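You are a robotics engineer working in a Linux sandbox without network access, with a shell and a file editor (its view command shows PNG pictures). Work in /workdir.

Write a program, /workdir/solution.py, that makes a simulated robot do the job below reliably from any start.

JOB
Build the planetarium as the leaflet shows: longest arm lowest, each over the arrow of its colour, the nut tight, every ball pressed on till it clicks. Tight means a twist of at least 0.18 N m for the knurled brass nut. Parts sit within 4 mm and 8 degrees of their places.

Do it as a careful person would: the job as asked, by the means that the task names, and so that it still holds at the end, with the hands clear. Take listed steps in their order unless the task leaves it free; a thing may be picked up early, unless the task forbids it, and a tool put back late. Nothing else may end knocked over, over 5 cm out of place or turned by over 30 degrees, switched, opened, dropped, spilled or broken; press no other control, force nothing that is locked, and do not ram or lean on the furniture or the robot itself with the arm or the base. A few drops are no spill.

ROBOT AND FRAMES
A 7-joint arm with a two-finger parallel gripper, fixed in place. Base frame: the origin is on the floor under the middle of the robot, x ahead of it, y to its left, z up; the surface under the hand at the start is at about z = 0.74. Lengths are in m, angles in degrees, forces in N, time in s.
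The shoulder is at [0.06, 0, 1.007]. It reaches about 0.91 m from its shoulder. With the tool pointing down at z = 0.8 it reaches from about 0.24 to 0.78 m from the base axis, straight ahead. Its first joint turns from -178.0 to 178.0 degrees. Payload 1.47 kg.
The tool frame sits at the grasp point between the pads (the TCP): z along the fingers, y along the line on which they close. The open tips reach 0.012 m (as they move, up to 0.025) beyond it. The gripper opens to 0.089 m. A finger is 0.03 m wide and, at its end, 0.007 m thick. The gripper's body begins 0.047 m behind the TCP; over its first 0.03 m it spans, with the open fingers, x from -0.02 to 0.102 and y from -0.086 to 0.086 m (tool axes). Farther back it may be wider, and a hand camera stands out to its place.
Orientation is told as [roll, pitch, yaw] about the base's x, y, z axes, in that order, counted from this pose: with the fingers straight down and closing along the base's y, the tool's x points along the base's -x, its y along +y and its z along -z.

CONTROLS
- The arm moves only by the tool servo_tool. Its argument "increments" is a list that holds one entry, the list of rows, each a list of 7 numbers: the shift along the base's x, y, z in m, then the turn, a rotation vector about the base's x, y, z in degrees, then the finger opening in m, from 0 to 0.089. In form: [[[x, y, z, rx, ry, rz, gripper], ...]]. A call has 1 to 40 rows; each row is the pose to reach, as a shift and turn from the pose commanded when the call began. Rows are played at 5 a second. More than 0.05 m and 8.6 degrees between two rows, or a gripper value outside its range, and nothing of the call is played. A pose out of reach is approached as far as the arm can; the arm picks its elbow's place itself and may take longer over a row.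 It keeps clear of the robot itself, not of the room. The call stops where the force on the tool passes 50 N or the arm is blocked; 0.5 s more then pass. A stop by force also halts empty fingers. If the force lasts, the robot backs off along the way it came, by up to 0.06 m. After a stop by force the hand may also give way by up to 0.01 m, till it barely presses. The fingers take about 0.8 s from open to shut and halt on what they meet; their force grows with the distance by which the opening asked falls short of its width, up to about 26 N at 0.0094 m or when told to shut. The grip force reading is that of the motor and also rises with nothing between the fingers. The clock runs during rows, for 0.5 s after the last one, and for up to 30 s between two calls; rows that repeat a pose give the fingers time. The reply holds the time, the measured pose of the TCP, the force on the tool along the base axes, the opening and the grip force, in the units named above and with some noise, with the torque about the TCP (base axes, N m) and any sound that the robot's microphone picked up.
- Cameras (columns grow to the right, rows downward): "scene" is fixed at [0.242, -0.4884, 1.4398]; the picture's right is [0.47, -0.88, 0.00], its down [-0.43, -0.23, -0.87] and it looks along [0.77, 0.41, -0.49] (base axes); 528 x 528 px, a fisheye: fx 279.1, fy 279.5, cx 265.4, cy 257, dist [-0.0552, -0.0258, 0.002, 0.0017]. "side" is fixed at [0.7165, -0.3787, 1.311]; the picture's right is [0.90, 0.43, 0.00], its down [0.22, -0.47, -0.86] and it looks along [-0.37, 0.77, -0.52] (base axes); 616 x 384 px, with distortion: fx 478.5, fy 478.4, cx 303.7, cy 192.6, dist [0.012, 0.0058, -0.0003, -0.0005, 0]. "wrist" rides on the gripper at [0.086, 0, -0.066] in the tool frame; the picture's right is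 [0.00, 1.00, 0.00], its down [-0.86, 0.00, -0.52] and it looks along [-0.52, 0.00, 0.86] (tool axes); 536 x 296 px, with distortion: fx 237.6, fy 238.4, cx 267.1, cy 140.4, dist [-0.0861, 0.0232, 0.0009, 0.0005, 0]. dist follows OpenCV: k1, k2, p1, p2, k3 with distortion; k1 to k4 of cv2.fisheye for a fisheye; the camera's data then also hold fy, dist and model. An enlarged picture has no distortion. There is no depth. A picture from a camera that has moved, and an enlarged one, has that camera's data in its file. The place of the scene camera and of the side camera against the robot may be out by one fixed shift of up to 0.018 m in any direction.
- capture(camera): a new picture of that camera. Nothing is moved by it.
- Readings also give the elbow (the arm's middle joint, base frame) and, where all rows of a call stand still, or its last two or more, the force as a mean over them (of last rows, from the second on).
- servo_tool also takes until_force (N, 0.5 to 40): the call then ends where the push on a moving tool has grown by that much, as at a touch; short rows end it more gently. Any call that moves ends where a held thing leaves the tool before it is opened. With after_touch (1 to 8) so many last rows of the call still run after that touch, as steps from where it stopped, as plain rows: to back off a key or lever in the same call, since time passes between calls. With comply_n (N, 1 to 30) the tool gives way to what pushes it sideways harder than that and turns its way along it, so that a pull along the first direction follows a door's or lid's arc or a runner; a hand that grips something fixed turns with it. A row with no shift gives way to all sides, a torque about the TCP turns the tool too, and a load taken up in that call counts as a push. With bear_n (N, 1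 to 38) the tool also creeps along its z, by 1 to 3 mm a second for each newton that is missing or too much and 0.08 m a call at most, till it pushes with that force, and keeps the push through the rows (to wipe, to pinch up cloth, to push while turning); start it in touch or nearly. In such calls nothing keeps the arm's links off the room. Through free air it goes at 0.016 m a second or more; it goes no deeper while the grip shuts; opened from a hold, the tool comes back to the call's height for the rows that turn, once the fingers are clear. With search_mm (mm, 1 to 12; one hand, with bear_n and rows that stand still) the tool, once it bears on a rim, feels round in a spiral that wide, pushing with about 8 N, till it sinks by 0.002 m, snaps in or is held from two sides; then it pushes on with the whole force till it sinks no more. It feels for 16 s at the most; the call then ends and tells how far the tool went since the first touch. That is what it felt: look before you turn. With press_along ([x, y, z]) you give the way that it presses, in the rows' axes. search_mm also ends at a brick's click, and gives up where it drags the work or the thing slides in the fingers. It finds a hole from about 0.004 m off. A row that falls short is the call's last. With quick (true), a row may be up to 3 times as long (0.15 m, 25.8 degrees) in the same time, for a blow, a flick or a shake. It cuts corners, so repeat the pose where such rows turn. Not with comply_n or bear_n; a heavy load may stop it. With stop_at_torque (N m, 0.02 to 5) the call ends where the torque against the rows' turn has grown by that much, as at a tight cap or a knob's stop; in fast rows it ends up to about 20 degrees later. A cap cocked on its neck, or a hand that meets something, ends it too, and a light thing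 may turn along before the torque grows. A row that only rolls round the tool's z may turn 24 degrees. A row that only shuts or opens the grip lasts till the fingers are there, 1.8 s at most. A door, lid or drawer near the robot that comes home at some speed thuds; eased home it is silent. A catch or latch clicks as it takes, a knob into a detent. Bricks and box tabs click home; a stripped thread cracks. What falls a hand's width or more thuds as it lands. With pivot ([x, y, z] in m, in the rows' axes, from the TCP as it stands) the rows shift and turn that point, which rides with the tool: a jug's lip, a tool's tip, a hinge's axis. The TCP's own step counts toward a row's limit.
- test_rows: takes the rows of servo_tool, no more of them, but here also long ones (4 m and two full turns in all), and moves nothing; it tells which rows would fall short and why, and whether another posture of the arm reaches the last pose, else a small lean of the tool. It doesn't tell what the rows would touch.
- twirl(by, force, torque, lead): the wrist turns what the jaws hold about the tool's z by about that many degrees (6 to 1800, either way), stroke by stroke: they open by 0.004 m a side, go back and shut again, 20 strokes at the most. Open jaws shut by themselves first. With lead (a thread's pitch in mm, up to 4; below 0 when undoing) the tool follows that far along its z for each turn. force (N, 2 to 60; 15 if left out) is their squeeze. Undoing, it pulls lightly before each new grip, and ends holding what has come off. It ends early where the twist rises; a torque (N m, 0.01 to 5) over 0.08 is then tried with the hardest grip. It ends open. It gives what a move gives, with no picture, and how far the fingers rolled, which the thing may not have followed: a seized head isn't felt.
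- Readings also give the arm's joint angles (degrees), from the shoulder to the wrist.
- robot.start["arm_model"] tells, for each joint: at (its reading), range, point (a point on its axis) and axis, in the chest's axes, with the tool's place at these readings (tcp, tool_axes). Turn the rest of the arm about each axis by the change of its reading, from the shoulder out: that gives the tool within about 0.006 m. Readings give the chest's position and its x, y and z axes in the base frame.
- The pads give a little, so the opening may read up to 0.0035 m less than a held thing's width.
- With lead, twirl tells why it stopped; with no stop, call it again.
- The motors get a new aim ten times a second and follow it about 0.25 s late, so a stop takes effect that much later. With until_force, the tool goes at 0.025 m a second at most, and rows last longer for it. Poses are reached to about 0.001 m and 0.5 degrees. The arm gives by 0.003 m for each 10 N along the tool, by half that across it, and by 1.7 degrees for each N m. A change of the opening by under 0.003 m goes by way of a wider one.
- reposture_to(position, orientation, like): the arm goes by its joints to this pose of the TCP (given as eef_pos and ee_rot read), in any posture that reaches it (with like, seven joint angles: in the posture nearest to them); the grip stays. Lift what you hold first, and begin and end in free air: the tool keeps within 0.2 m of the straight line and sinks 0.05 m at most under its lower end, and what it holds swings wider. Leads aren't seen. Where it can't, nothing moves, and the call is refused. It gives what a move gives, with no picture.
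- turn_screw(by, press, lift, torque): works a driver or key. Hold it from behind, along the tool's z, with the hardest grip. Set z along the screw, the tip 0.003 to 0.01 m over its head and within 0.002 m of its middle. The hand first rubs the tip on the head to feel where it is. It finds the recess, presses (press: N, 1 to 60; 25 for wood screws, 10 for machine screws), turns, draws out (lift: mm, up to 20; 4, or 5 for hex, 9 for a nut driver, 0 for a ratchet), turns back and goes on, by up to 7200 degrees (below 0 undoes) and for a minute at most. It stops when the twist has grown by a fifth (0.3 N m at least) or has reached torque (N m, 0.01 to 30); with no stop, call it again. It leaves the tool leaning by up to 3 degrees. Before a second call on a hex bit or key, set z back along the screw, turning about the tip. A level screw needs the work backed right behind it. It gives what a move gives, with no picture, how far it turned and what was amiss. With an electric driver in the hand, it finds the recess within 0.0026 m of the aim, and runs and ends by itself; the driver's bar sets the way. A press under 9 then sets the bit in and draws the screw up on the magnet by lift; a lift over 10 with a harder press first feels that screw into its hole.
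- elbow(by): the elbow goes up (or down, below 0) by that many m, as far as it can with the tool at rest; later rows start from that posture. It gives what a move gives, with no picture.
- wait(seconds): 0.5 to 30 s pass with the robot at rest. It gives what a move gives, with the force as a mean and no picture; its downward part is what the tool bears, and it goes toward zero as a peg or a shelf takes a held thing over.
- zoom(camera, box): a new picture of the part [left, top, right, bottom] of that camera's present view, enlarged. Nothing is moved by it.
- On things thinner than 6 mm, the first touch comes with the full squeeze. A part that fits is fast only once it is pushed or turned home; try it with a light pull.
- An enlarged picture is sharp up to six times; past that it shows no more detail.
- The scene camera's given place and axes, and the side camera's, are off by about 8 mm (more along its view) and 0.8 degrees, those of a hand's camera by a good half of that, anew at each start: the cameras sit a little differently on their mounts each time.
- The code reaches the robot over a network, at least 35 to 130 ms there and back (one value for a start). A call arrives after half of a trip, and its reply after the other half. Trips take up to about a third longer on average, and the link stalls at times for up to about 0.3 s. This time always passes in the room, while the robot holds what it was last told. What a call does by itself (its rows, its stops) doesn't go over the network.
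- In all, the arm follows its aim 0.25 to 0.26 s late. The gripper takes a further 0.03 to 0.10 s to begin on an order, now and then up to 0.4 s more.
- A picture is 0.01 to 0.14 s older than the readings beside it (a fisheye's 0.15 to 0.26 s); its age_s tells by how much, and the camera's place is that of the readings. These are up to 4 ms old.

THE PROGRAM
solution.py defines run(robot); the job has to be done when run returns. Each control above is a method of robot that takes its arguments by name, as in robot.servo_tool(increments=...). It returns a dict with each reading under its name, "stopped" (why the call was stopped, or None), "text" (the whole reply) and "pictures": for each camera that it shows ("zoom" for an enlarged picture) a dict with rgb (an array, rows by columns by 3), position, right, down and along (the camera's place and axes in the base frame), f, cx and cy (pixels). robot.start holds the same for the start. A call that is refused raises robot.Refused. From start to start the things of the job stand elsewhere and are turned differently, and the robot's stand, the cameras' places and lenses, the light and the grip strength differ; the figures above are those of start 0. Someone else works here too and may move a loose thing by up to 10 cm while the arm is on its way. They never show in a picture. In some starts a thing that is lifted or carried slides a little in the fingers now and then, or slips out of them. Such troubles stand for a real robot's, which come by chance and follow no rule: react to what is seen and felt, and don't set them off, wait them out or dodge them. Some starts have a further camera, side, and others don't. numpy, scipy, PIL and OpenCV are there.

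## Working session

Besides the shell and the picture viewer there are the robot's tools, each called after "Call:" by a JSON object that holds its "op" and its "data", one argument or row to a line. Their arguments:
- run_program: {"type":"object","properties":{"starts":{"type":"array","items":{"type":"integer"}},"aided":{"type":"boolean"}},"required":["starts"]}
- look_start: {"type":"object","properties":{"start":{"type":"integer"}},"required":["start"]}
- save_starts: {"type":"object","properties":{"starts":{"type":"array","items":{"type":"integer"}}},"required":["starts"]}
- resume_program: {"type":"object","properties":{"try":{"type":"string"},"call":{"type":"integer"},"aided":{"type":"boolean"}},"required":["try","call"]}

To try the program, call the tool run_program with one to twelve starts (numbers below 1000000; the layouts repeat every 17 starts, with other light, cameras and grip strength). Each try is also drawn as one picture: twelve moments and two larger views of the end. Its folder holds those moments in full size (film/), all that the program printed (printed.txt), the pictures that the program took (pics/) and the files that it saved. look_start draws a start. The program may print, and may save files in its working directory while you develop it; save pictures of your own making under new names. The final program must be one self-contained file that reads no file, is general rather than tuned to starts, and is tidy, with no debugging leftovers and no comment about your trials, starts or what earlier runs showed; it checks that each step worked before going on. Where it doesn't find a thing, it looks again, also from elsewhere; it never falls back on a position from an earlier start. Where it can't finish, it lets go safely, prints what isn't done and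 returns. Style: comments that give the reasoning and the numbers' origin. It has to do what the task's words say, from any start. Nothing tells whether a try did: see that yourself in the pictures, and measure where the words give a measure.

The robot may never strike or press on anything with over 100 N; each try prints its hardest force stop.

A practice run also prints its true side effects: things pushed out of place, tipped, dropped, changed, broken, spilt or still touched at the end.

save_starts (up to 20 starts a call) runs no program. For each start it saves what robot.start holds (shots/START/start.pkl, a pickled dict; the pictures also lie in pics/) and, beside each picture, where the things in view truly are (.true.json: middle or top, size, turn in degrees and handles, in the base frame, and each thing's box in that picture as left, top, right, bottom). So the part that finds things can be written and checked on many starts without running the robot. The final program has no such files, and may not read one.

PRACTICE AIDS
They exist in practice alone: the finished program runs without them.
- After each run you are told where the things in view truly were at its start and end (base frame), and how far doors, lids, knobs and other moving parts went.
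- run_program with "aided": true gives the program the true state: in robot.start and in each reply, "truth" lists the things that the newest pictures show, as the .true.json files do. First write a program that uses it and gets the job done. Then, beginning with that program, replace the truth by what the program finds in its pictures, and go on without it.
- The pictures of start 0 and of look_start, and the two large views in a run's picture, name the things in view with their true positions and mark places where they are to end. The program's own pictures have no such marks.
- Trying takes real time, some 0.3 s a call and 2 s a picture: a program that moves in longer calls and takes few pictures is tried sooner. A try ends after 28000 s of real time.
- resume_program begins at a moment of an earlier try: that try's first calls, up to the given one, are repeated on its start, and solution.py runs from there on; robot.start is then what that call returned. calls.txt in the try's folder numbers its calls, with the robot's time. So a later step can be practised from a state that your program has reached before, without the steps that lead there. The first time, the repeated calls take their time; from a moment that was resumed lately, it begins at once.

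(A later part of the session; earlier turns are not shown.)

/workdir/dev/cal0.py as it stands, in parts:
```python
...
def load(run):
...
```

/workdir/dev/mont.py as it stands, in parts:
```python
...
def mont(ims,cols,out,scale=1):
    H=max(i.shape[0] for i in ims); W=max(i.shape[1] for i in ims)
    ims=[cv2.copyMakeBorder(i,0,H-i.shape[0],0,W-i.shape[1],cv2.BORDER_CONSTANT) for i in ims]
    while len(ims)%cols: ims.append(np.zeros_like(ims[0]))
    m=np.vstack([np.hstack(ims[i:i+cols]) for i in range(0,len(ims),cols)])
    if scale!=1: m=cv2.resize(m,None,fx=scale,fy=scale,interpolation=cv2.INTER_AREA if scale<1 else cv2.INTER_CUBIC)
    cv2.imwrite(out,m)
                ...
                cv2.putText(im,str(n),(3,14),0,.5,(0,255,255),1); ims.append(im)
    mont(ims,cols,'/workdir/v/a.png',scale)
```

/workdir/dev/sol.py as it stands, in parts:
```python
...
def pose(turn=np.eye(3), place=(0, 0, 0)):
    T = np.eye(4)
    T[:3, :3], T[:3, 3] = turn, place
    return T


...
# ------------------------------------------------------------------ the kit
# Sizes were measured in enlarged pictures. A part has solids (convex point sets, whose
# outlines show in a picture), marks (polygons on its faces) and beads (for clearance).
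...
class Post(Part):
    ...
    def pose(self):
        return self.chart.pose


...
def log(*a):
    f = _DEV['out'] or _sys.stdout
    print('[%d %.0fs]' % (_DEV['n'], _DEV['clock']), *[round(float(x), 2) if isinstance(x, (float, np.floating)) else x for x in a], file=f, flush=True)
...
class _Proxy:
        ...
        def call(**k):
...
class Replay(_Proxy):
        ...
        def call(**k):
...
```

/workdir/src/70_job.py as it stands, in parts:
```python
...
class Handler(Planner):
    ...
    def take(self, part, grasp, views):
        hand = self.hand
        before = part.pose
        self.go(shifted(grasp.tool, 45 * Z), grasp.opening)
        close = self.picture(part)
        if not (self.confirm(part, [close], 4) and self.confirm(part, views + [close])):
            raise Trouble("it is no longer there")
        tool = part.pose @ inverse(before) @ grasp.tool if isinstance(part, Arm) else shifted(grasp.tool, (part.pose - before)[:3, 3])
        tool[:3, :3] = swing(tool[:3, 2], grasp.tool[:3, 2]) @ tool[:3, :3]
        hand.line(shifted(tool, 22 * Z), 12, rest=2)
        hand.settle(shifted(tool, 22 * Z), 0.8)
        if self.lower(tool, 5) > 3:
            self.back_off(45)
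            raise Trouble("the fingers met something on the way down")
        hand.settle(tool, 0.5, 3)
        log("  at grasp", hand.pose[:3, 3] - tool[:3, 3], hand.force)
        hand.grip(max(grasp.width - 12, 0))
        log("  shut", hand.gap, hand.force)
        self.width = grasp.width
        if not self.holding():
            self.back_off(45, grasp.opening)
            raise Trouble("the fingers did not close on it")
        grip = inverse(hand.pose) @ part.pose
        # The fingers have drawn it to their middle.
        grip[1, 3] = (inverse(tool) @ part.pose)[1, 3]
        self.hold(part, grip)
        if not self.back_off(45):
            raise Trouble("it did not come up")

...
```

Call:
{"op": "run_program", "data": {
  "starts": [43,28,29,64,31,32,33]
}}

```text
start 43: the program ran to its end; ended at 659 s after 875 calls; force stops 0; side effects: none; picture: runs/018_start43/film.png
truly, at the start (base frame, m): star chart base middle [0.58, 0.057, 0.809], turned 2.0 degrees; blue planet arm middle [0.403, 0.262, 0.799], turned 90.0 degrees; teal planet arm middle [0.645, 0.323, 0.787], turned 72.0 degrees; yellow planet arm middle [0.539, 0.247, 0.787], turned 90.0 degrees; flat planet ring middle [0.459, -0.355, 0.758], turned -90.0 degrees; orange planet arm middle [0.416, -0.003, 0.775], turned -103.0 degrees; red planet arm middle [0.331, 0.329, 0.775], turned 76.0 degrees; green planet arm middle [0.421, 0.531, 0.765], turned -126.0 degrees; white planet arm middle [0.307, 0.522, 0.757], turned -114.0 degrees; brown planet arm middle [0.339, 0.222, 0.757], turned -41.0 degrees; blue planet middle [0.601, -0.096, 0.754], turned -26.0 degrees; teal planet middle [0.363, -0.484, 0.752], turned 25.0 degrees; yellow planet middle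 [0.355, -0.146, 0.757], turned -148.0 degrees; orange planet middle [0.375, -0.315, 0.766], turned 156.0 degrees; red planet middle [0.255, -0.156, 0.75], turned 10.0 degrees; green planet middle [0.428, -0.138, 0.752], turned 178.0 degrees
truly, at the end (base frame, m): star chart base middle [0.58, 0.057, 0.809], turned 2.0 degrees; blue planet arm middle [0.403, 0.262, 0.799], turned 90.0 degrees; teal planet arm middle [0.645, 0.323, 0.787], turned 72.0 degrees; yellow planet arm middle [0.539, 0.247, 0.787], turned 90.0 degrees; flat planet ring middle [0.459, -0.355, 0.758], turned -90.0 degrees; orange planet arm middle [0.416, -0.003, 0.775], turned -103.0 degrees; red planet arm middle [0.331, 0.329, 0.775], turned 76.0 degrees; green planet arm middle [0.421, 0.531, 0.765], turned -126.0 degrees; white planet arm middle [0.307, 0.522, 0.757], turned -114.0 degrees; brown planet arm middle [0.339, 0.222, 0.757], turned -41.0 degrees; blue planet middle [0.601, -0.096, 0.754], turned -26.0 degrees; teal planet middle [0.363, -0.484, 0.752], turned 25.0 degrees; yellow planet middle [0.355, -0.146, 0.757], turned -148.0 degrees; orange planet middle [0.375, -0.315, 0.766], turned 156.0 degrees; red planet middle [0.255, -0.156, 0.75], turned 10.0 degrees; green planet middle [0.428, -0.138, 0.752], turned 178.0 degrees
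blue arm: it was not found
blue arm: it was not found
blue arm: it was not found
blue arm: it was not found
blue arm: it was not found
blue arm: it was not found
blue arm: it was not found
blue arm: it was not found
blue arm: it was not found
Stopped, as the blue arm could not be fitted. Not fitted: blue arm, teal arm, yellow arm, orange arm, red arm, green arm, white arm, brown arm, nut, sun, red planet, green planet, white planet, brown planet, moon, blue planet, teal planet, yellow planet, orange planet, ring

start 28: the program ran to its end; ended at 1000 s after 520 calls; force stops 0; side effects: none; picture: runs/018_start28/film.png
truly, at the start (base frame, m): star chart base middle [0.534, -0.095, 0.809], turned -120.0 degrees; blue planet arm middle [0.447, 0.168, 0.799], turned -56.0 degrees; teal planet arm middle [0.634, 0.153, 0.787], turned 100.0 degrees; yellow planet arm middle [0.55, 0.137, 0.787], turned 90.0 degrees; flat planet ring middle [0.457, -0.468, 0.758], turned -90.0 degrees; orange planet arm middle [0.278, -0.037, 0.775], turned 100.0 degrees; red planet arm middle [0.247, 0.218, 0.769], turned -96.0 degrees; green planet arm middle [0.592, 0.323, 0.765], turned 123.0 degrees; white planet arm middle [0.419, 0.299, 0.763], turned 10.0 degrees; brown planet arm middle [0.511, 0.418, 0.751], turned 33.0 degrees; blue planet middle [0.535, -0.541, 0.754], turned -177.0 degrees; teal planet middle [0.333, -0.48, 0.76], turned -160.0 degrees; yellow planet middle [0.266, -0.201, 0.757], turned 1.0 degrees; orange planet middle [0.315, -0.554, 0.76], turned 175.0 degrees; red planet middle [0.604, -0.404, 0.75], turned -32.0 degrees; green planet middle [0.247, -0.499, 0.752], turned 174.0 degrees
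truly, at the end (base frame, m): star chart base middle [0.534, -0.095, 0.809], turned -119.0 degrees; blue planet arm middle [0.553, -0.16, 0.827], turned -73.0 degrees; teal planet arm middle [0.563, -0.041, 0.833], turned 62.0 degrees; yellow planet arm middle [0.482, -0.11, 0.839], turned -163.0 degrees; flat planet ring middle [0.457, -0.468, 0.758], turned -90.0 degrees; orange planet arm middle [0.574, -0.117, 0.845], turned -28.0 degrees; red planet arm middle [0.523, -0.058, 0.851], turned 106.0 degrees; green planet arm middle [0.527, -0.127, 0.859], turned -119.0 degrees; white planet arm middle [0.556, -0.089, 0.863], turned 16.0 degrees; brown planet arm middle [0.52, -0.087, 0.869], turned 150.0 degrees; blue planet middle [0.535, -0.541, 0.754], turned -177.0 degrees; teal planet middle [0.333, -0.48, 0.76], turned -160.0 degrees; yellow planet middle [0.266, -0.201, 0.757], turned 1.0 degrees; orange planet middle [0.315, -0.554, 0.76], turned 175.0 degrees; red planet middle [0.604, -0.404, 0.75], turned -32.0 degrees; green planet middle [0.247, -0.499, 0.752], turned 174.0 degrees
green arm: it stuck on the post
sun: it was not seen which way its stub points
sun: it was not seen which way its stub points
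sun: it was not seen which way its stub points
sun: it was not seen which way its stub points
sun: it was not seen which way its stub points
sun: it was not seen which way its stub points
sun: it was not seen which way its stub points
sun: it was not seen which way its stub points
sun: it was not seen which way its stub points
Stopped, as the sun could not be fitted. Not fitted: sun, red planet, green planet, white planet, brown planet, moon, blue planet, teal planet, yellow planet, orange planet, ring

start 29: the program ran to its end; ended at 1328 s after 772 calls; force stops 0; side effects: none; picture: runs/018_start29/film.png
truly, at the start (base frame, m): star chart base middle [0.581, 0.065, 0.809], turned -3.0 degrees; blue planet arm middle [0.487, 0.291, 0.799], turned 139.0 degrees; teal planet arm middle [0.385, 0.304, 0.793], turned 90.0 degrees; yellow planet arm middle [0.409, 0.004, 0.781], turned -91.0 degrees; flat planet ring middle [0.509, -0.305, 0.758], turned -90.0 degrees; orange planet arm middle [0.304, 0.115, 0.775], turned -105.0 degrees; red planet arm middle [0.367, 0.574, 0.769], turned -8.0 degrees; green planet arm middle [0.499, 0.42, 0.771], turned 154.0 degrees; white planet arm middle [0.326, 0.506, 0.757], turned 176.0 degrees; brown planet arm middle [0.59, 0.286, 0.757], turned 86.0 degrees; blue planet middle [0.391, -0.312, 0.757], turned 116.0 degrees; teal planet middle [0.58, -0.268, 0.76], turned -70.0 degrees; yellow planet middle [0.31, -0.117, 0.757], turned -121.0 degrees; orange planet middle [0.687, -0.207, 0.76], turned -116.0 degrees; red planet middle [0.434, -0.37, 0.75], turned 61.0 degrees; green planet middle [0.301, -0.235, 0.752], turned 113.0 degrees
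truly, at the end (base frame, m): star chart base middle [0.58, 0.065, 0.809], turned -2.0 degrees; blue planet arm middle [0.631, 0.111, 0.827], turned 43.0 degrees; teal planet arm middle [0.519, 0.066, 0.833], turned 178.0 degrees; yellow planet arm middle [0.617, 0.025, 0.839], turned -47.0 degrees; flat planet ring middle [0.509, -0.305, 0.758], turned -90.0 degrees; orange planet arm middle [0.582, 0.111, 0.845], turned 88.0 degrees; red planet arm middle [0.552, 0.039, 0.851], turned -138.0 degrees; green planet arm middle [0.612, 0.073, 0.859], turned -2.0 degrees; white planet arm middle [0.564, 0.082, 0.863], turned 133.0 degrees; brown planet arm middle [0.579, 0.048, 0.869], turned -94.0 degrees; blue planet middle [0.688, 0.163, 0.889], turned 76.0 degrees; teal planet middle [0.449, 0.069, 0.889], turned 48.0 degrees; yellow planet middle [0.309, -0.118, 0.757], turned -121.0 degrees; orange planet middle [0.687, -0.207, 0.76], turned -116.0 degrees; red planet middle [0.517, 0.007, 0.884], turned -83.0 degrees; green planet middle [0.651, 0.062, 0.886], turned -157.0 degrees
red planet: it did not click
yellow planet: the fingers did not close on it
yellow planet: the fingers did not close on it
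yellow planet: the fingers did not close on it
yellow planet: the fingers did not close on it
yellow planet: the fingers did not close on it
yellow planet: the fingers did not close on it
yellow planet: the fingers did not close on it
yellow planet: the fingers did not close on it
yellow planet: the fingers did not close on it
Stopped, as the yellow planet could not be fitted. Not fitted: yellow planet, orange planet, ring

start 64: the program ran to its end; ended at 396 s after 226 calls; force stops 0; side effects: none; picture: runs/018_start64/film.png
truly, at the start (base frame, m): star chart base middle [0.643, 0.136, 0.809], turned 88.0 degrees; blue planet arm middle [0.503, 0.412, 0.799], turned 90.0 degrees; teal planet arm middle [0.435, 0.404, 0.793], turned 90.0 degrees; yellow planet arm middle [0.633, 0.274, 0.781], turned -3.0 degrees; flat planet ring middle [0.559, -0.205, 0.758], turned -90.0 degrees; orange planet arm middle [0.59, 0.438, 0.781], turned -121.0 degrees; red planet arm middle [0.533, 0.543, 0.775], turned 164.0 degrees; green planet arm middle [0.754, 0.495, 0.765], turned -167.0 degrees; white planet arm middle [0.473, 0.631, 0.757], turned 30.0 degrees; brown planet arm middle [0.599, 0.674, 0.751], turned -25.0 degrees; blue planet middle [0.574, 0.011, 0.754], turned 4.0 degrees; teal planet middle [0.409, 0.078, 0.754], turned 160.0 degrees; yellow planet middle [0.471, 0.058, 0.757], turned 65.0 degrees; orange planet middle [0.353, -0.247, 0.76], turned -40.0 degrees; red planet middle [0.392, -0.082, 0.756], turned -173.0 degrees; green planet middle [0.47, 0.234, 0.752], turned -59.0 degrees
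truly, at the end (base frame, m): star chart base middle [0.643, 0.136, 0.809], turned 88.0 degrees; blue planet arm middle [0.594, 0.188, 0.823], turned 133.0 degrees; teal planet arm middle [0.462, 0.429, 0.793], turned 60.0 degrees; yellow planet arm middle [0.633, 0.274, 0.781], turned -3.0 degrees; flat planet ring middle [0.559, -0.205, 0.758], turned -90.0 degrees; orange planet arm middle [0.59, 0.438, 0.781], turned -121.0 degrees; red planet arm middle [0.533, 0.543, 0.775], turned 164.0 degrees; green planet arm middle [0.754, 0.495, 0.765], turned -167.0 degrees; white planet arm middle [0.473, 0.631, 0.757], turned 30.0 degrees; brown planet arm middle [0.599, 0.674, 0.751], turned -25.0 degrees; blue planet middle [0.574, 0.011, 0.754], turned 4.0 degrees; teal planet middle [0.409, 0.078, 0.754], turned 160.0 degrees; yellow planet middle [0.471, 0.058, 0.757], turned 65.0 degrees; orange planet middle [0.353, -0.247, 0.76], turned -40.0 degrees; red planet middle [0.392, -0.082, 0.756], turned -173.0 degrees; green planet middle [0.47, 0.234, 0.752], turned -59.0 degrees
teal arm: it is not seen in the hand
teal arm: it is not seen in the hand
teal arm: it is not seen in the hand
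teal arm: it is not seen in the hand
teal arm: it is not seen in the hand
teal arm: it is not seen in the hand
teal arm: it is not seen in the hand
teal arm: it is not seen in the hand
teal arm: it is not seen in the hand
Stopped, as the teal arm could not be fitted. Not fitted: teal arm, yellow arm, orange arm, red arm, green arm, white arm, brown arm, nut, sun, red planet, green planet, white planet, brown planet, moon, blue planet, teal planet, yellow planet, orange planet, ring

start 31: the program ran to its end; ended at 806 s after 960 calls; force stops 0; side effects: none; picture: runs/018_start31/film.png
truly, at the start (base frame, m): star chart base middle [0.333, 0.329, 0.809], turned 122.0 degrees; blue planet arm middle [0.022, 0.397, 0.793], turned 137.0 degrees; teal planet arm middle [0.044, 0.474, 0.793], turned 151.0 degrees; yellow planet arm middle [0.507, 0.411, 0.781], turned -64.0 degrees; flat planet ring middle [0.646, 0.073, 0.758], turned -45.0 degrees; orange planet arm middle [0.381, 0.58, 0.775], turned 103.0 degrees; red planet arm middle [0.096, 0.547, 0.775], turned 126.0 degrees; green planet arm middle [0.169, 0.644, 0.771], turned -45.0 degrees; white planet arm middle [0.018, 0.689, 0.757], turned 90.0 degrees; brown planet arm middle [0.208, 0.441, 0.757], turned -134.0 degrees; blue planet middle [0.363, 0.109, 0.751], turned 46.0 degrees; teal planet middle [0.442, 0.247, 0.754], turned -39.0 degrees; yellow planet middle [0.693, 0.154, 0.763], turned -34.0 degrees; orange planet middle [0.701, 0.015, 0.76], turned -94.0 degrees; red planet middle [0.668, -0.041, 0.75], turned -140.0 degrees; green planet middle [0.31, 0.142, 0.752], turned 172.0 degrees
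truly, at the end (base frame, m): star chart base middle [0.333, 0.329, 0.809], turned 122.0 degrees; blue planet arm middle [0.266, 0.343, 0.827], turned 168.0 degrees; teal planet arm middle [0.367, 0.276, 0.831], turned -57.0 degrees; yellow planet arm middle [0.345, 0.383, 0.838], turned 77.0 degrees; flat planet ring middle [0.646, 0.073, 0.758], turned -45.0 degrees; orange planet arm middle [0.293, 0.304, 0.846], turned -147.0 degrees; red planet arm middle [0.377, 0.283, 0.77], turned 12.0 degrees; green planet arm middle [0.169, 0.644, 0.771], turned -45.0 degrees; white planet arm middle [0.018, 0.689, 0.757], turned 90.0 degrees; brown planet arm middle [0.208, 0.441, 0.757], turned -134.0 degrees; blue planet middle [0.363, 0.109, 0.751], turned 46.0 degrees; teal planet middle [0.487, 0.195, 0.752], turned -9.0 degrees; yellow planet middle [0.693, 0.154, 0.763], turned -34.0 degrees; orange planet middle [0.701, 0.015, 0.76], turned -94.0 degrees; red planet middle [0.668, -0.041, 0.75], turned -140.0 degrees; green planet middle [0.31, 0.142, 0.752], turned 172.0 degrees
yellow arm: the hand did not get there
red arm: the hand did not get there
red arm: it was not found
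red arm: it was not found
red arm: it was not found
red arm: it was not found
red arm: it was not found
red arm: it was not found
red arm: it was not found
red arm: it was not found
Stopped, as the red arm could not be fitted. Not fitted: red arm, green arm, white arm, brown arm, nut, sun, red planet, green planet, white planet, brown planet, moon, blue planet, teal planet, yellow planet, orange planet, ring

start 32: the program ran to its end; ended at 887 s after 1021 calls; force stops 0; side effects: none; picture: runs/018_start32/film.png
truly, at the start (base frame, m): star chart base middle [0.526, 0.038, 0.809], turned -89.0 degrees; blue planet arm middle [0.361, 0.066, 0.793], turned -117.0 degrees; teal planet arm middle [0.413, 0.289, 0.793], turned 137.0 degrees; yellow planet arm middle [0.675, 0.246, 0.781], turned 97.0 degrees; flat planet ring middle [0.509, -0.305, 0.758], turned -90.0 degrees; orange planet arm middle [0.544, 0.175, 0.775], turned -170.0 degrees; red planet arm middle [0.695, 0.459, 0.769], turned -34.0 degrees; green planet arm middle [0.547, 0.431, 0.771], turned 177.0 degrees; white planet arm middle [0.36, 0.428, 0.763], turned -59.0 degrees; brown planet arm middle [0.405, 0.589, 0.751], turned 56.0 degrees; blue planet middle [0.465, -0.044, 0.751], turned -5.0 degrees; teal planet middle [0.319, -0.375, 0.754], turned -133.0 degrees; yellow planet middle [0.657, -0.036, 0.757], turned 89.0 degrees; orange planet middle [0.561, -0.098, 0.76], turned 98.0 degrees; red planet middle [0.348, -0.157, 0.754], turned 154.0 degrees; green planet middle [0.519, -0.406, 0.75], turned 13.0 degrees
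truly, at the end (base frame, m): star chart base middle [0.53, 0.039, 0.809], turned -92.0 degrees; blue planet arm middle [0.579, -0.014, 0.823], turned -47.0 degrees; teal planet arm middle [0.535, 0.102, 0.832], turned 88.0 degrees; yellow planet arm middle [0.489, 0.001, 0.84], turned -137.0 degrees; flat planet ring middle [0.509, -0.305, 0.758], turned -90.0 degrees; orange planet arm middle [0.628, 0.155, 0.75], turned 105.0 degrees; red planet arm middle [0.695, 0.459, 0.769], turned -34.0 degrees; green planet arm middle [0.547, 0.431, 0.771], turned 177.0 degrees; white planet arm middle [0.36, 0.428, 0.763], turned -59.0 degrees; brown planet arm middle [0.405, 0.589, 0.751], turned 56.0 degrees; blue planet middle [0.465, -0.044, 0.751], turned -5.0 degrees; teal planet middle [0.319, -0.375, 0.754], turned -133.0 degrees; yellow planet middle [0.657, -0.036, 0.757], turned 89.0 degrees; orange planet middle [0.561, -0.098, 0.76], turned 98.0 degrees; red planet middle [0.348, -0.157, 0.754], turned 154.0 degrees; green planet middle [0.519, -0.406, 0.75], turned 13.0 degrees
orange arm: the hand did not get there
orange arm: it was not found
orange arm: it was not found
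orange arm: it was not found
orange arm: it was not found
orange arm: it was not found
orange arm: it was not found
orange arm: it was not found
orange arm: it was not found
Stopped, as the orange arm could not be fitted. Not fitted: orange arm, red arm, green arm, white arm, brown arm, nut, sun, red planet, green planet, white planet, brown planet, moon, blue planet, teal planet, yellow planet, orange planet, ring

start 33: the program ran to its end; ended at 1511 s after 890 calls; force stops 0; side effects: none; picture: runs/018_start33/film.png
truly, at the start (base frame, m): star chart base middle [0.549, 0.018, 0.809], turned 149.0 degrees; blue planet arm middle [0.506, 0.2, 0.799], turned -12.0 degrees; teal planet arm middle [0.385, 0.254, 0.793], turned 90.0 degrees; yellow planet arm middle [0.679, 0.339, 0.781], turned 63.0 degrees; flat planet ring middle [0.509, -0.355, 0.758], turned -90.0 degrees; orange planet arm middle [0.652, 0.498, 0.775], turned -6.0 degrees; red planet arm middle [0.461, 0.408, 0.775], turned -2.0 degrees; green planet arm middle [0.575, 0.386, 0.771], turned -90.0 degrees; white planet arm middle [0.294, 0.415, 0.757], turned -110.0 degrees; brown planet arm middle [0.536, 0.287, 0.757], turned -152.0 degrees; blue planet middle [0.344, -0.141, 0.754], turned -57.0 degrees; teal planet middle [0.631, -0.142, 0.754], turned 151.0 degrees; yellow planet middle [0.418, -0.444, 0.757], turned -174.0 degrees; orange planet middle [0.422, -0.277, 0.766], turned 156.0 degrees; red planet middle [0.473, -0.276, 0.756], turned -149.0 degrees; green planet middle [0.564, -0.425, 0.752], turned -164.0 degrees
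truly, at the end (base frame, m): star chart base middle [0.549, 0.018, 0.809], turned 149.0 degrees; blue planet arm middle [0.483, 0.002, 0.827], turned -166.0 degrees; teal planet arm middle [0.601, -0.014, 0.833], turned -31.0 degrees; yellow planet arm middle [0.536, 0.07, 0.839], turned 104.0 degrees; flat planet ring middle [0.509, -0.355, 0.758], turned -90.0 degrees; orange planet arm middle [0.525, -0.021, 0.845], turned -121.0 degrees; red planet arm middle [0.586, 0.027, 0.851], turned 14.0 degrees; green planet arm middle [0.517, 0.025, 0.859], turned 149.0 degrees; white planet arm middle [0.555, -0.005, 0.863], turned -77.0 degrees; brown planet arm middle [0.557, 0.031, 0.869], turned 59.0 degrees; blue planet middle [0.407, -0.017, 0.889], turned 5.0 degrees; teal planet middle [0.661, -0.05, 0.889], turned -42.0 degrees; yellow planet middle [0.414, -0.447, 0.757], turned -174.0 degrees; orange planet middle [0.422, -0.277, 0.766], turned 156.0 degrees; red planet middle [0.632, 0.039, 0.884], turned 76.0 degrees; green planet middle [0.488, 0.055, 0.886], turned 151.0 degrees
orange arm: it stuck on the post
orange arm: it is not seen in the hand
orange arm: it is not seen in the hand
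orange arm: it stuck on the post
orange arm: it stuck on the post
orange arm: it stuck on the post
orange arm: there is no place to set it down
brown planet: it is not seen in the hand
brown planet: it is not seen in the hand
brown planet: it is not seen in the hand
yellow planet: the fingers did not close on it
yellow planet: the fingers did not close on it
yellow planet: the fingers did not close on it
yellow planet: the fingers did not close on it
yellow planet: the fingers did not close on it
yellow planet: the fingers did not close on it
yellow planet: the fingers did not close on it
yellow planet: the fingers did not close on it
yellow planet: the fingers did not close on it
Stopped, as the yellow planet could not be fitted. Not fitted: yellow planet, orange planet, ring
```

```bash
cd /workdir && cat > dev/lg.sh <<'EOF'
#!/bin/bash
# lg.sh RUN FROM TO [maxlines]
awk -v a=$2 -v b=$3 '{n=substr($1,2)+0; if(substr($1,1,1)!="[" || (n>=a && n<=b)) print}' /workdir/runs/$1/out.txt | grep -v -e ' cand ' -e reposture -e 'at grasp' -e 'fingers rolled' | sed 's/; the commanded pose.*//; s/the force on the tool changed by as much as was asked/force/; s/<servo_tool> //; s/  */ /g; s/\[ /[/g; s/ \]/]/g' | cut -c1-${5:-200} | head -${4:-60}
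EOF
chmod +x dev/lg.sh; dev/lg.sh 018_start43 0 130 30; echo; grep -h -e "left the tool" -e thud -e "heard" runs/018_*/out.txt | grep -v "snap$" | cut -c1-200; grep -c "left the tool" runs/018_*/out.txt
```

```text
[18 21s] no IK for [728.43 -121.17 970.58]
[18 21s] no IK for [733.65 -56.65 1005.99]
[27 30s] calibrated 0.99 [580.02 57.29 740.19] 1.98 [-6.72 -0.11 13.09]
[72 64s] peg tray 0.5
[72 64s] plain tray 0.51
[72 64s] leaflet 0.85
[72 64s] [692.97 -4.26 740.19] -90.54 [-0. -0. -0.54] 0.9
[72 64s] found teal arm [625.65 265.32 740.12] 71.94 0.7
[72 64s] found orange arm [425.74 41.47 740.09] -102.62 0.58
[72 64s] found green arm [431.3 562.09 740.35] -126.28 0.73
[72 64s] found blue planet [600.96 -95.54 754.45] 0.0 0.91
[72 64s] found nut [353.66 61.57 740.7] 0.0 0.85
[72 64s] found yellow planet [353.86 -145.53 757.94] -0.0 0.8
[72 64s] found teal planet [361.94 -482.27 754.46] -0.0 0.81
[72 64s] found red planet [254.54 -155.71 750.62] 0.0 0.87
[72 64s] found sun [554.94 -224.73 766.73] 0.0 0.56
[72 64s] found green planet [427.44 -137.8 752.57] -0.0 0.77
[72 64s] found moon [473.52 -144.88 748.04] -0.0 0.53
[72 64s] lead moon 0.34 [325.34 -743.57 748.17]
[72 64s] lead moon 0.32 [297.2 501.01 748.1]
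[72 64s] lead moon 0.29 [590.92 -387.07 748.13]
[72 64s] found white planet [588.02 -389.93 752.09] 0.0 0.44
[72 64s] lead white planet 0.36 [377.23 -162.62 752.26]
[72 64s] found brown planet [492.16 -722.95 749.62] -0.0 0.32

[361 672s]   <servo_tool> heard: snap stopped in row 15: the force on the tool changed by as much as was asked; the commanded pose now lies on the row's line, as far along as the tool got
[407 750s]   <servo_tool> heard: snap stopped in row 16: the force on the tool changed by as much as was asked; the commanded pose now lies on the row's line, as far along as the tool got
[439 803s]   <servo_tool> heard: snap stopped in row 14: the force on the tool changed by as much as was asked; the commanded pose now lies on the row's line, as far along as the tool got
[469 851s]   <servo_tool> heard: snap stopped in row 16: the force on the tool changed by as much as was asked; the commanded pose now lies on the row's line, as far along as the tool got
[507 906s]   <servo_tool> heard: snap stopped in row 16: the force on the tool changed by as much as was asked; the commanded pose now lies on the row's line, as far along as the tool got
[538 954s]   <servo_tool> heard: snap stopped in row 17: the force on the tool changed by as much as was asked; the commanded pose now lies on the row's line, as far along as the tool got
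[577 1017s]   <servo_tool> heard: snap stopped in row 16: the force on the tool changed by as much as was asked; the commanded pose now lies on the row's line, as far along as the tool got
[611 1069s]   <servo_tool> heard: snap stopped in row 16: the force on the tool changed by as much as was asked; the commanded pose now lies on the row's line, as far along as the tool got
[156 209s]   <reposture_to> heard: thud stopped: the held thing left the tool; the commanded pose is now the measured one
[229 312s]   <servo_tool> stopped in row 5: the held thing left the tool; the commanded pose is now the measured one
[172 229s]   <reposture_to> heard: thud, thud stopped: the held thing left the tool; the commanded pose is now the measured one
[427 774s]   <servo_tool> heard: snap stopped in row 15: the force on the tool changed by as much as was asked; the commanded pose now lies on the row's line, as far along as the tool got
[455 825s]   <servo_tool> heard: snap stopped in row 17: the force on the tool changed by as much as was asked; the commanded pose now lies on the row's line, as far along as the tool got
[485 873s]   <servo_tool> heard: snap stopped in row 15: the force on the tool changed by as much as was asked; the commanded pose now lies on the row's line, as far along as the tool got
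[512 921s]   <servo_tool> heard: snap stopped in row 17: the force on the tool changed by as much as was asked; the commanded pose now lies on the row's line, as far along as the tool got
[573 1044s]   <servo_tool> heard: snap stopped in row 15: the force on the tool changed by as much as was asked; the commanded pose now lies on the row's line, as far along as the tool got
[668 1144s]   <servo_tool> heard: snap stopped in row 13: the force on the tool changed by as much as was asked; the commanded pose now lies on the row's line, as far along as the tool got
[699 1190s]   <servo_tool> heard: snap stopped in row 13: the force on the tool changed by as much as was asked; the commanded pose now lies on the row's line, as far along as the tool got
[727 1235s]   <servo_tool> heard: snap stopped in row 16: the force on the tool changed by as much as was asked; the commanded pose now lies on the row's line, as far along as the tool got
runs/018_start28/out.txt:0
runs/018_start29/out.txt:0
runs/018_start31/out.txt:2
runs/018_start32/out.txt:1
runs/018_start33/out.txt:0
runs/018_start43/out.txt:0
runs/018_start64/out.txt:0
```

```bash
cd /workdir && grep -h " grip " runs/018_*/out.txt | sed 's/  */ /g; s/\[ /[/g; s/ \]/]/g' | awk '{print}' | python3 -c "
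import sys,re
for l in sys.stdin:
    m=re.match(r'\[(\d+) \d+s\] grip (\D+) ([\d.]+) \[(.*?)\] \[(.*?)\] \[(.*?)\] ([\d.]+)',l)
    d=[float(x) for x in m[5].split()]; r=[float(x) for x in m[6].split()]
    if float(m[3])<.8 or max(map(abs,d))>1.5 or max(map(abs,r))>3: print(l.strip())
" | head -40; echo; dev/lg.sh 018_start31 140 240 50 170 | grep -v -e found -e lead
```

```text
[272 368s] grip white arm 0.97 [47.21 0.5 31.97] [0.54 0.54 3.87] [0.11 -0.6 -0.18] 9.9
[384 715s] grip red planet 1.0 [-0.47 0.27 20.84] [-0.76 0.27 0.79] [-0.01 6.91 -0.11] 17.2
[401 742s] grip red planet 1.0 [-0.44 0.23 18.62] [0.02 -0.04 -2.22] [-0.92 -7.82 0.36] 16.5
[497 894s] grip brown planet 0.96 [-10.42 0.12 22.35] [-0.05 0.12 0.93] [1.49 -6.34 0.16] 15.6
[567 1005s] grip blue planet 0.99 [-4.9 0.09 20.52] [-0.13 0.09 -0.27] [-1.54 -3.28 0.99] 24.2
[173 231s] grip yellow arm 0.95 [46.72 0.35 28.63] [-0.3 0.33 2.25] [-0.01 0. -0.14] 10.1
[226 310s] grip red arm 0.89 [46.29 0.37 33.78] [-0.45 0.35 8.03] [-0.03 -0.42 0.12] 10.0
[91 125s] grip blue arm 0.91 [46.13 0.27 28.36] [-0.65 0.26 2.08] [0.01 0.74 0.08] 9.9
[143 213s] grip yellow arm 0.95 [46.39 0.42 29.23] [-0.17 0.43 3.34] [0.06 0.44 -0.02] 10.1
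[186 276s] grip orange arm 0.18 [55.43 0.47 11.32] [-0.64 0.13 -1.01] [0.01 0.04 -0.] 10.0
[190 279s] grip orange arm 0.18 [55.39 0.55 11.4] [-0.69 0.21 -0.92] [0.02 0.03 -0.02] 10.0
[192 281s] grip orange arm 0.18 [55.44 0.41 11.31] [-0.64 0.06 -1.01] [0. 0.04 0.04] 10.0
[217 325s] grip orange arm 0.89 [46.5 0.36 28.1] [-0.43 0.35 1.83] [0.17 0.26 0.08] 9.8
[231 341s] grip orange arm 0.78 [46.34 0.33 25.55] [-0.16 -0.03 -2.55] [-0. 0.23 0.05] 9.8
[239 350s] grip orange arm 0.79 [46.31 0.33 24.99] [-0.02 -0. -0.56] [-0. 0.25 0.06] 9.8
[251 364s] grip orange arm 0.79 [46.35 0.32 24.52] [0.04 -0.01 -0.47] [0.08 0.2 -0.05] 9.8
[255 369s] grip orange arm 0.78 [46.35 0.36 24.58] [-0.01 0.04 0.06] [0.04 0.25 0.04] 9.8
[279 410s] grip red arm 0.95 [46.96 0.35 30.38] [-0.03 0.39 4.49] [0.01 -0.03 -0.12] 10.0
[302 447s] grip green arm 0.94 [46.6 0.42 27.55] [-0.49 0.42 1.59] [0.01 0.23 0.02] 10.0
[535 956s] grip brown planet 0.39 [10.16 0.39 17.88] [-0.06 0.39 0.04] [0.12 -0.11 -0.] 14.6
[539 960s] grip brown planet 0.38 [10.23 0.39 17.81] [0.02 0.39 -0.03] [0.03 -0.07 -0.] 14.6
[543 964s] grip brown planet 0.39 [10.04 0.39 17.99] [-0.17 0.39 0.15] [0.09 -0.13 -0.] 14.6
[545 966s] grip brown planet 0.39 [10.13 0.39 17.9] [-0.08 0.39 0.06] [0.05 -0.06 0.] 14.6
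[569 1037s] grip brown planet 0.98 [-0.4 0.34 19.38] [-0.35 0.34 -0.93] [5.25 -2.11 -2.25] 15.7
[689 1178s] grip blue planet 0.91 [-1.28 0.51 15.66] [-0.75 0.51 0.49] [1.2 -3.38 0.14] 23.7
[85 106s] grip blue arm 1.0 [-2.05 0.13 30.66] [-2.17 0.1 2.2] [-0.02 0.21 -0.11] 27.9
[137 207s] grip teal arm 0.0 [-96.28 -0.01 26.05] [0. 0. 0.] [0. 0. 0.] 9.9
[141 210s] grip teal arm 0.0 [-96.28 -0.01 26.05] [0. 0. 0.] [0. 0. 0.] 9.9
[145 213s] grip teal arm 0.0 [-96.28 -0.01 26.05] [0. 0. 0.] [0. 0. 0.] 9.9
[147 215s] grip teal arm 0.0 [-96.28 -0.01 26.05] [0. 0. 0.] [0. 0. 0.] 9.9
[170 275s] grip teal arm 0.0 [-96.13 -0.04 26.36] [0. 0. 0.] [0. 0. 0.] 10.1
[174 278s] grip teal arm 0.0 [-96.13 -0.04 26.36] [0. 0. 0.] [0. 0. 0.] 10.1
[178 282s] grip teal arm 0.0 [-96.13 -0.04 26.36] [0. 0. 0.] [0. 0. 0.] 10.1
[180 283s] grip teal arm 0.0 [-96.13 -0.04 26.36] [0. 0. 0.] [0. 0. 0.] 10.1
[207 346s] grip teal arm 0.0 [-96.63 -0.09 25.98] [0. 0. 0.] [0. 0. 0.] 9.9
[211 349s] grip teal arm 0.0 [-96.63 -0.09 25.98] [0. 0. 0.] [0. 0. 0.] 9.9
[215 352s] grip teal arm 0.0 [-96.63 -0.09 25.98] [0. 0. 0.] [0. 0. 0.] 9.9
[217 354s] grip teal arm 0.0 [-96.63 -0.09 25.98] [0. 0. 0.] [0. 0. 0.] 9.9

[141 188s] chart 1.0 [332.99 328.79 740.31] [-0.02 -0.04 0.] [-0. -0. 0.01]
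[142 188s] check teal arm 0.87 [0.1 -0.24 0.8] [0.18 0.32 0.07]
[145 191s] review []
[146 191s] confirm yellow arm 0.88 [483.38 459.2 740.09] [-0. -0.39 -0.2] [0.01 0.03 -0.08]
[146 191s] plan yellow arm True 0.48 0.09 10 24.0 [47.01 0. 26.27] lean 0.0
[149 195s] confirm yellow arm 0.98 [483.64 459.42 739.94] [0.26 0.22 -0.14] [0. -0. 0.06]
[149 195s] confirm yellow arm 0.86 [483.54 459.41 740.2] [-0.1 -0.01 0.26] [-0.02 -0.02 -0.07]
[152 200s] lower [0.4 0.04 0.31] [-0.15 -0.08 0.14]
[153 202s] shut 10.0 [0.14 0.09 0.07]
[156 209s] TROUBLE yellow arm the hand did not get there
[160 212s] review ['yellow arm']
[161 212s] confirm yellow arm 0.87 [501.88 407.25 740.23] [0.02 -0.15 -0.06] [-0.01 0.01 -0.11]
[161 212s] plan yellow arm True 0.44 0.05 10 24.0 [47. 0. 26.12] lean 0.0
[164 217s] confirm yellow arm 0.55 [500.94 407.35 740.33] [-0.95 0.1 0.1] [-0.01 0.01 -1.47]
[164 217s] confirm yellow arm 0.67 [501.88 407.54 741.22] [0.94 0.19 0.89] [-0.05 0.05 1.44]
[167 222s] lower [0.72 -0.29 -0.1] [0.19 0.01 0.]
[169 224s] shut 10.1 [0.29 -0.05 0.36]
[173 231s] grip yellow arm 0.95 [46.72 0.35 28.63] [-0.3 0.33 2.25] [-0.01 0. -0.14] 10.1
[174 231s] chart 1.0 [332.68 328.87 740.32] [-0.31 0.08 0.] [0. -0. -0.07]
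[181 239s] over seat [-0.38 0.26 83.34] 0.29
[182 243s] lower [-0.18 0.26 2.84] [-0.15 0.65 4.27]
[185 247s] chart 0.99 [333.05 328.97 740.32] [0.37 0.1 0.] [0. -0. 0.01]
[186 247s] check yellow arm 0.79 [0.1 0.11 0.75] [0.2 0.28 0.12]
[189 251s] review []
[190 251s] confirm orange arm 0.98 [391.14 535.35 740.18] [-0.06 -0.15 -0.33] [-0.02 0.02 -0.09]
[190 251s] plan orange arm True 0.07 0.07 10 24.0 [47. 0. 26.18] lean 0.0
[193 256s] confirm orange arm 0.96 [391.28 535.6 739.93] [0.14 0.26 -0.25] [0.01 0. -0.01]
[193 256s] confirm orange arm 0.95 [391.22 535.43 740.1] [-0.06 -0.17 0.17] [0.02 -0. 0.03]
[196 260s] lower [-0.74 0.21 0.7] [-0.21 -0.11 -0.11]
[199 264s] shut 10.0 [-0.16 -0.09 0.13]
[204 272s] grip orange arm 0.95 [47.45 0.37 26.99] [0.31 0.37 0.71] [0. 0.39 0.03] 10.0
[205 272s] chart 1.0 [333.22 328.73 740.32] [0.17 -0.24 -0.] [0. 0. 0.01]
[206 274s] over seat [-0.28 -0.08 72.25] 0.31
[207 278s] stopped in row 18: force
[207 278s] lower [-0.18 -0.38 2.85] [-3.33 -2.65 7.17]
[210 282s] chart 1.0 [333.15 328.64 740.32] [-0.07 -0.09 0.] [0. 0. 0.01]
[211 282s] check orange arm 0.81 [0.15 -0.13 2.17] [0.15 0.17 0.03]
[214 286s] review []
[215 286s] confirm red arm 0.9 [118.21 515.46 747.11] [0.24 -0.29 -0.21] [-0.05 0.05 -0.35]
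[215 286s] plan red arm True 0.03 0.03 10 24.0 [47. 0.01 25.85] lean 0.0
[218 293s] confirm red arm 0.95 [118.08 515.62 746.89] [-0.13 0.16 -0.23] [0.03 -0.02 0.18]
[218 293s] confirm red arm 0.94 [118.14 515.49 746.91] [0.06 -0.13 0.02] [-0.04 0.04 -0.15]
[220 297s] lower [0.28 0.06 -0.26] [-0.27 0.03 0.01]
[221 298s] shut 10.0 [0.04 -0.03 -0.11]
[226 310s] grip red arm 0.89 [46.29 0.37 33.78] [-0.45 0.35 8.03] [-0.03 -0.42 0.12] 10.0
[227 310s] chart 1.0 [333.08 328.87 740.32] [-0.07 0.22 -0.] [-0. -0. 0.1]
[229 312s] stopped in row 5: the held thing left the tool
[229 312s] TROUBLE red arm the hand did not get there
[233 317s] review ['red arm']
```

```bash
cd /workdir && dev/lg.sh 018_start33 160 272 70 150 | grep -v -e found -e lead -e review -e confirm -e stopped -e chart; grep -h -e " grip " runs/018_start2[89]/out.txt runs/018_start33/out.txt | sed 's/  */ /g; s/\[ /[/g; s/ \]/]/g' | python3 -c "
import sys,re
for l in sys.stdin:
    m=re.match(r'\[(\d+) \d+s\] grip (\D+) ([\d.]+) \[(.*?)\] \[(.*?)\] \[(.*?)\] ([\d.]+)',l)
    print(m[2][:3]+m[2].partition(' ')[2][:1].upper(),m[5].split()[2],end='; ')
"
```

```text
[165 248s] lower [0.99 1.18 0.61] [0.01 -0.06 0.19]
[167 250s] shut 10.0 [-0.13 -0.05 0.29]
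[172 259s] grip orange arm 0.97 [56.07 0.35 12.32] [-0.45 0.38 0.56] [0.04 0.37 0.04] 10.0
[180 267s] over seat [-0.06 -0.55 72.25] 0.15
[181 270s] lower [0.64 0.35 45.95] [-0.4 0.9 1.7]
[182 272s] TROUBLE orange arm it stuck on the post
[186 276s] grip orange arm 0.18 [55.43 0.47 11.32] [-0.64 0.13 -1.01] [0.01 0.04 -0.] 10.0
[186 276s] TROUBLE orange arm it is not seen in the hand
[190 279s] grip orange arm 0.18 [55.39 0.55 11.4] [-0.69 0.21 -0.92] [0.02 0.03 -0.02] 10.0
[190 279s] TROUBLE orange arm it is not seen in the hand
[192 281s] grip orange arm 0.18 [55.44 0.41 11.31] [-0.64 0.06 -1.01] [0. 0.04 0.04] 10.0
[192 281s] parking [388.46 289.4 746.25] 1.35 0.0 1.39 0.0
[192 281s] parking [388.46 289.4 746.25] 1.35 0.0 1.39 0.0
[197 295s] lower [0.76 0.34 4.35] [0.3 0.6 0.3]
[203 302s] plan orange arm True 0.0 0.0 10 24.0 [46.99 0.01 25.91] lean 0.0
[209 312s] lower [-0.78 0.43 -0.84] [-0.33 0.05 -0.01]
[212 316s] shut 9.8 [0.07 0. 0.09]
[217 325s] grip orange arm 0.89 [46.5 0.36 28.1] [-0.43 0.35 1.83] [0.17 0.26 0.08] 9.8
[225 333s] over seat [0.31 -0.87 72.19] 0.04
[226 335s] lower [0.71 -0.37 57.89] [0.1 0.1 -0.6]
[227 337s] TROUBLE orange arm it stuck on the post
[231 341s] grip orange arm 0.78 [46.34 0.33 25.55] [-0.16 -0.03 -2.55] [-0. 0.23 0.05] 9.8
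[233 343s] over seat [0.2 -0.25 71.96] 0.22
[234 345s] lower [0.5 -0.75 57.86] [0.3 -0.2 0.2]
[235 347s] TROUBLE orange arm it stuck on the post
[239 350s] grip orange arm 0.79 [46.31 0.33 24.99] [-0.02 -0. -0.56] [-0. 0.25 0.06] 9.8
[247 359s] over seat [0.02 0.77 72.42] 0.31
[248 361s] lower [0.32 -0.43 58.02] [-1.2 0.2 0.4]
[249 363s] TROUBLE orange arm it stuck on the post
[251 364s] grip orange arm 0.79 [46.35 0.32 24.52] [0.04 -0.01 -0.47] [0.08 0.2 -0.05] 9.8
[251 364s] TROUBLE orange arm there is no place to set it down
[255 369s] grip orange arm 0.78 [46.35 0.36 24.58] [-0.01 0.04 0.06] [0.04 0.25 0.04] 9.8
[258 372s] over seat [0.26 -0.16 72.47] 0.38
[259 376s] lower [0.06 -0.46 3.47] [-0.36 -0.61 3.78]
[263 381s] check orange arm 0.89 [0.13 -0.11 1.32] [-0. 0.34 -0.09]
[268 387s] plan red arm True 1.12 0.17 10 24.0 [47. -0.01 25.84] lean 0.0
bluA 0.99; teaA 0.94; yelA 0.69; oraA 0.33; redA -0.79; greA 1.34; greA 0.21; whiA 3.87; broA 0.93; nut 1.11; bluA 0.68; teaA 0.43; yelA -0.57; oraA -0.35; redA 0.13; greA 0.33; whiA -0.53; broA 0.61; nut -0.6; sun 0.38; redP 0.79; redP -2.22; greP 0.01; whiP 0.16; broP 0.93; moo 0.36; bluP -0.27; teaP -0.4; bluA 2.08; teaA 1.09; yelA 3.34; oraA 0.56; oraA -1.01; oraA -0.92; oraA -1.01; oraA 1.83; oraA -2.55; oraA -0.56; oraA -0.47; oraA 0.06; redA 4.49; greA 1.59; whiA 0.01; broA 0.33; nut 0.16; sun -0.07; redP -0.11; greP 0.15; whiP 0.9; broP 0.04; broP -0.03; broP 0.15; broP 0.06; broP -0.93; moo 0.97; bluP 0.49; teaP 0.92; 
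```

```bash
cd /workdir/dev && cat > pics.py <<'EOF'
"""pics.py cols scale RUN:call[,call] ... : the program's zoom pictures by call number"""
from sol import *
from mont import mont
import sys
ims=[]
for a in sys.argv[3:]:
    run,ns=a.split(':'); ns=list(map(int,ns.split(',')))
    f=open(f'/workdir/runs/{run}/log.pkl','rb'); import pickle
    while True:
        try: n,name,k,d=pickle.load(f)
        except EOFError: break
        if n in ns and name=='zoom':
            im=cv2.imdecode(d['pictures']['zoom']['rgb'],1)[...,::-1]; im=(255*(im/255.)**.8).astype(np.uint8).copy()
            cv2.putText(im,run[9:]+' '+str(n),(3,16),0,.6,(0,255,255),1); ims.append(im)
        if n>max(ns): break
mont(ims,int(sys.argv[1]),'/workdir/v/a.png',float(sys.argv[2]))
EOF
python3 pics.py 3 0.75 018_start33:186,535 018_start31:226,233,160 018_start32:176,177 018_start64:137,85
```

```text
(no output)
```

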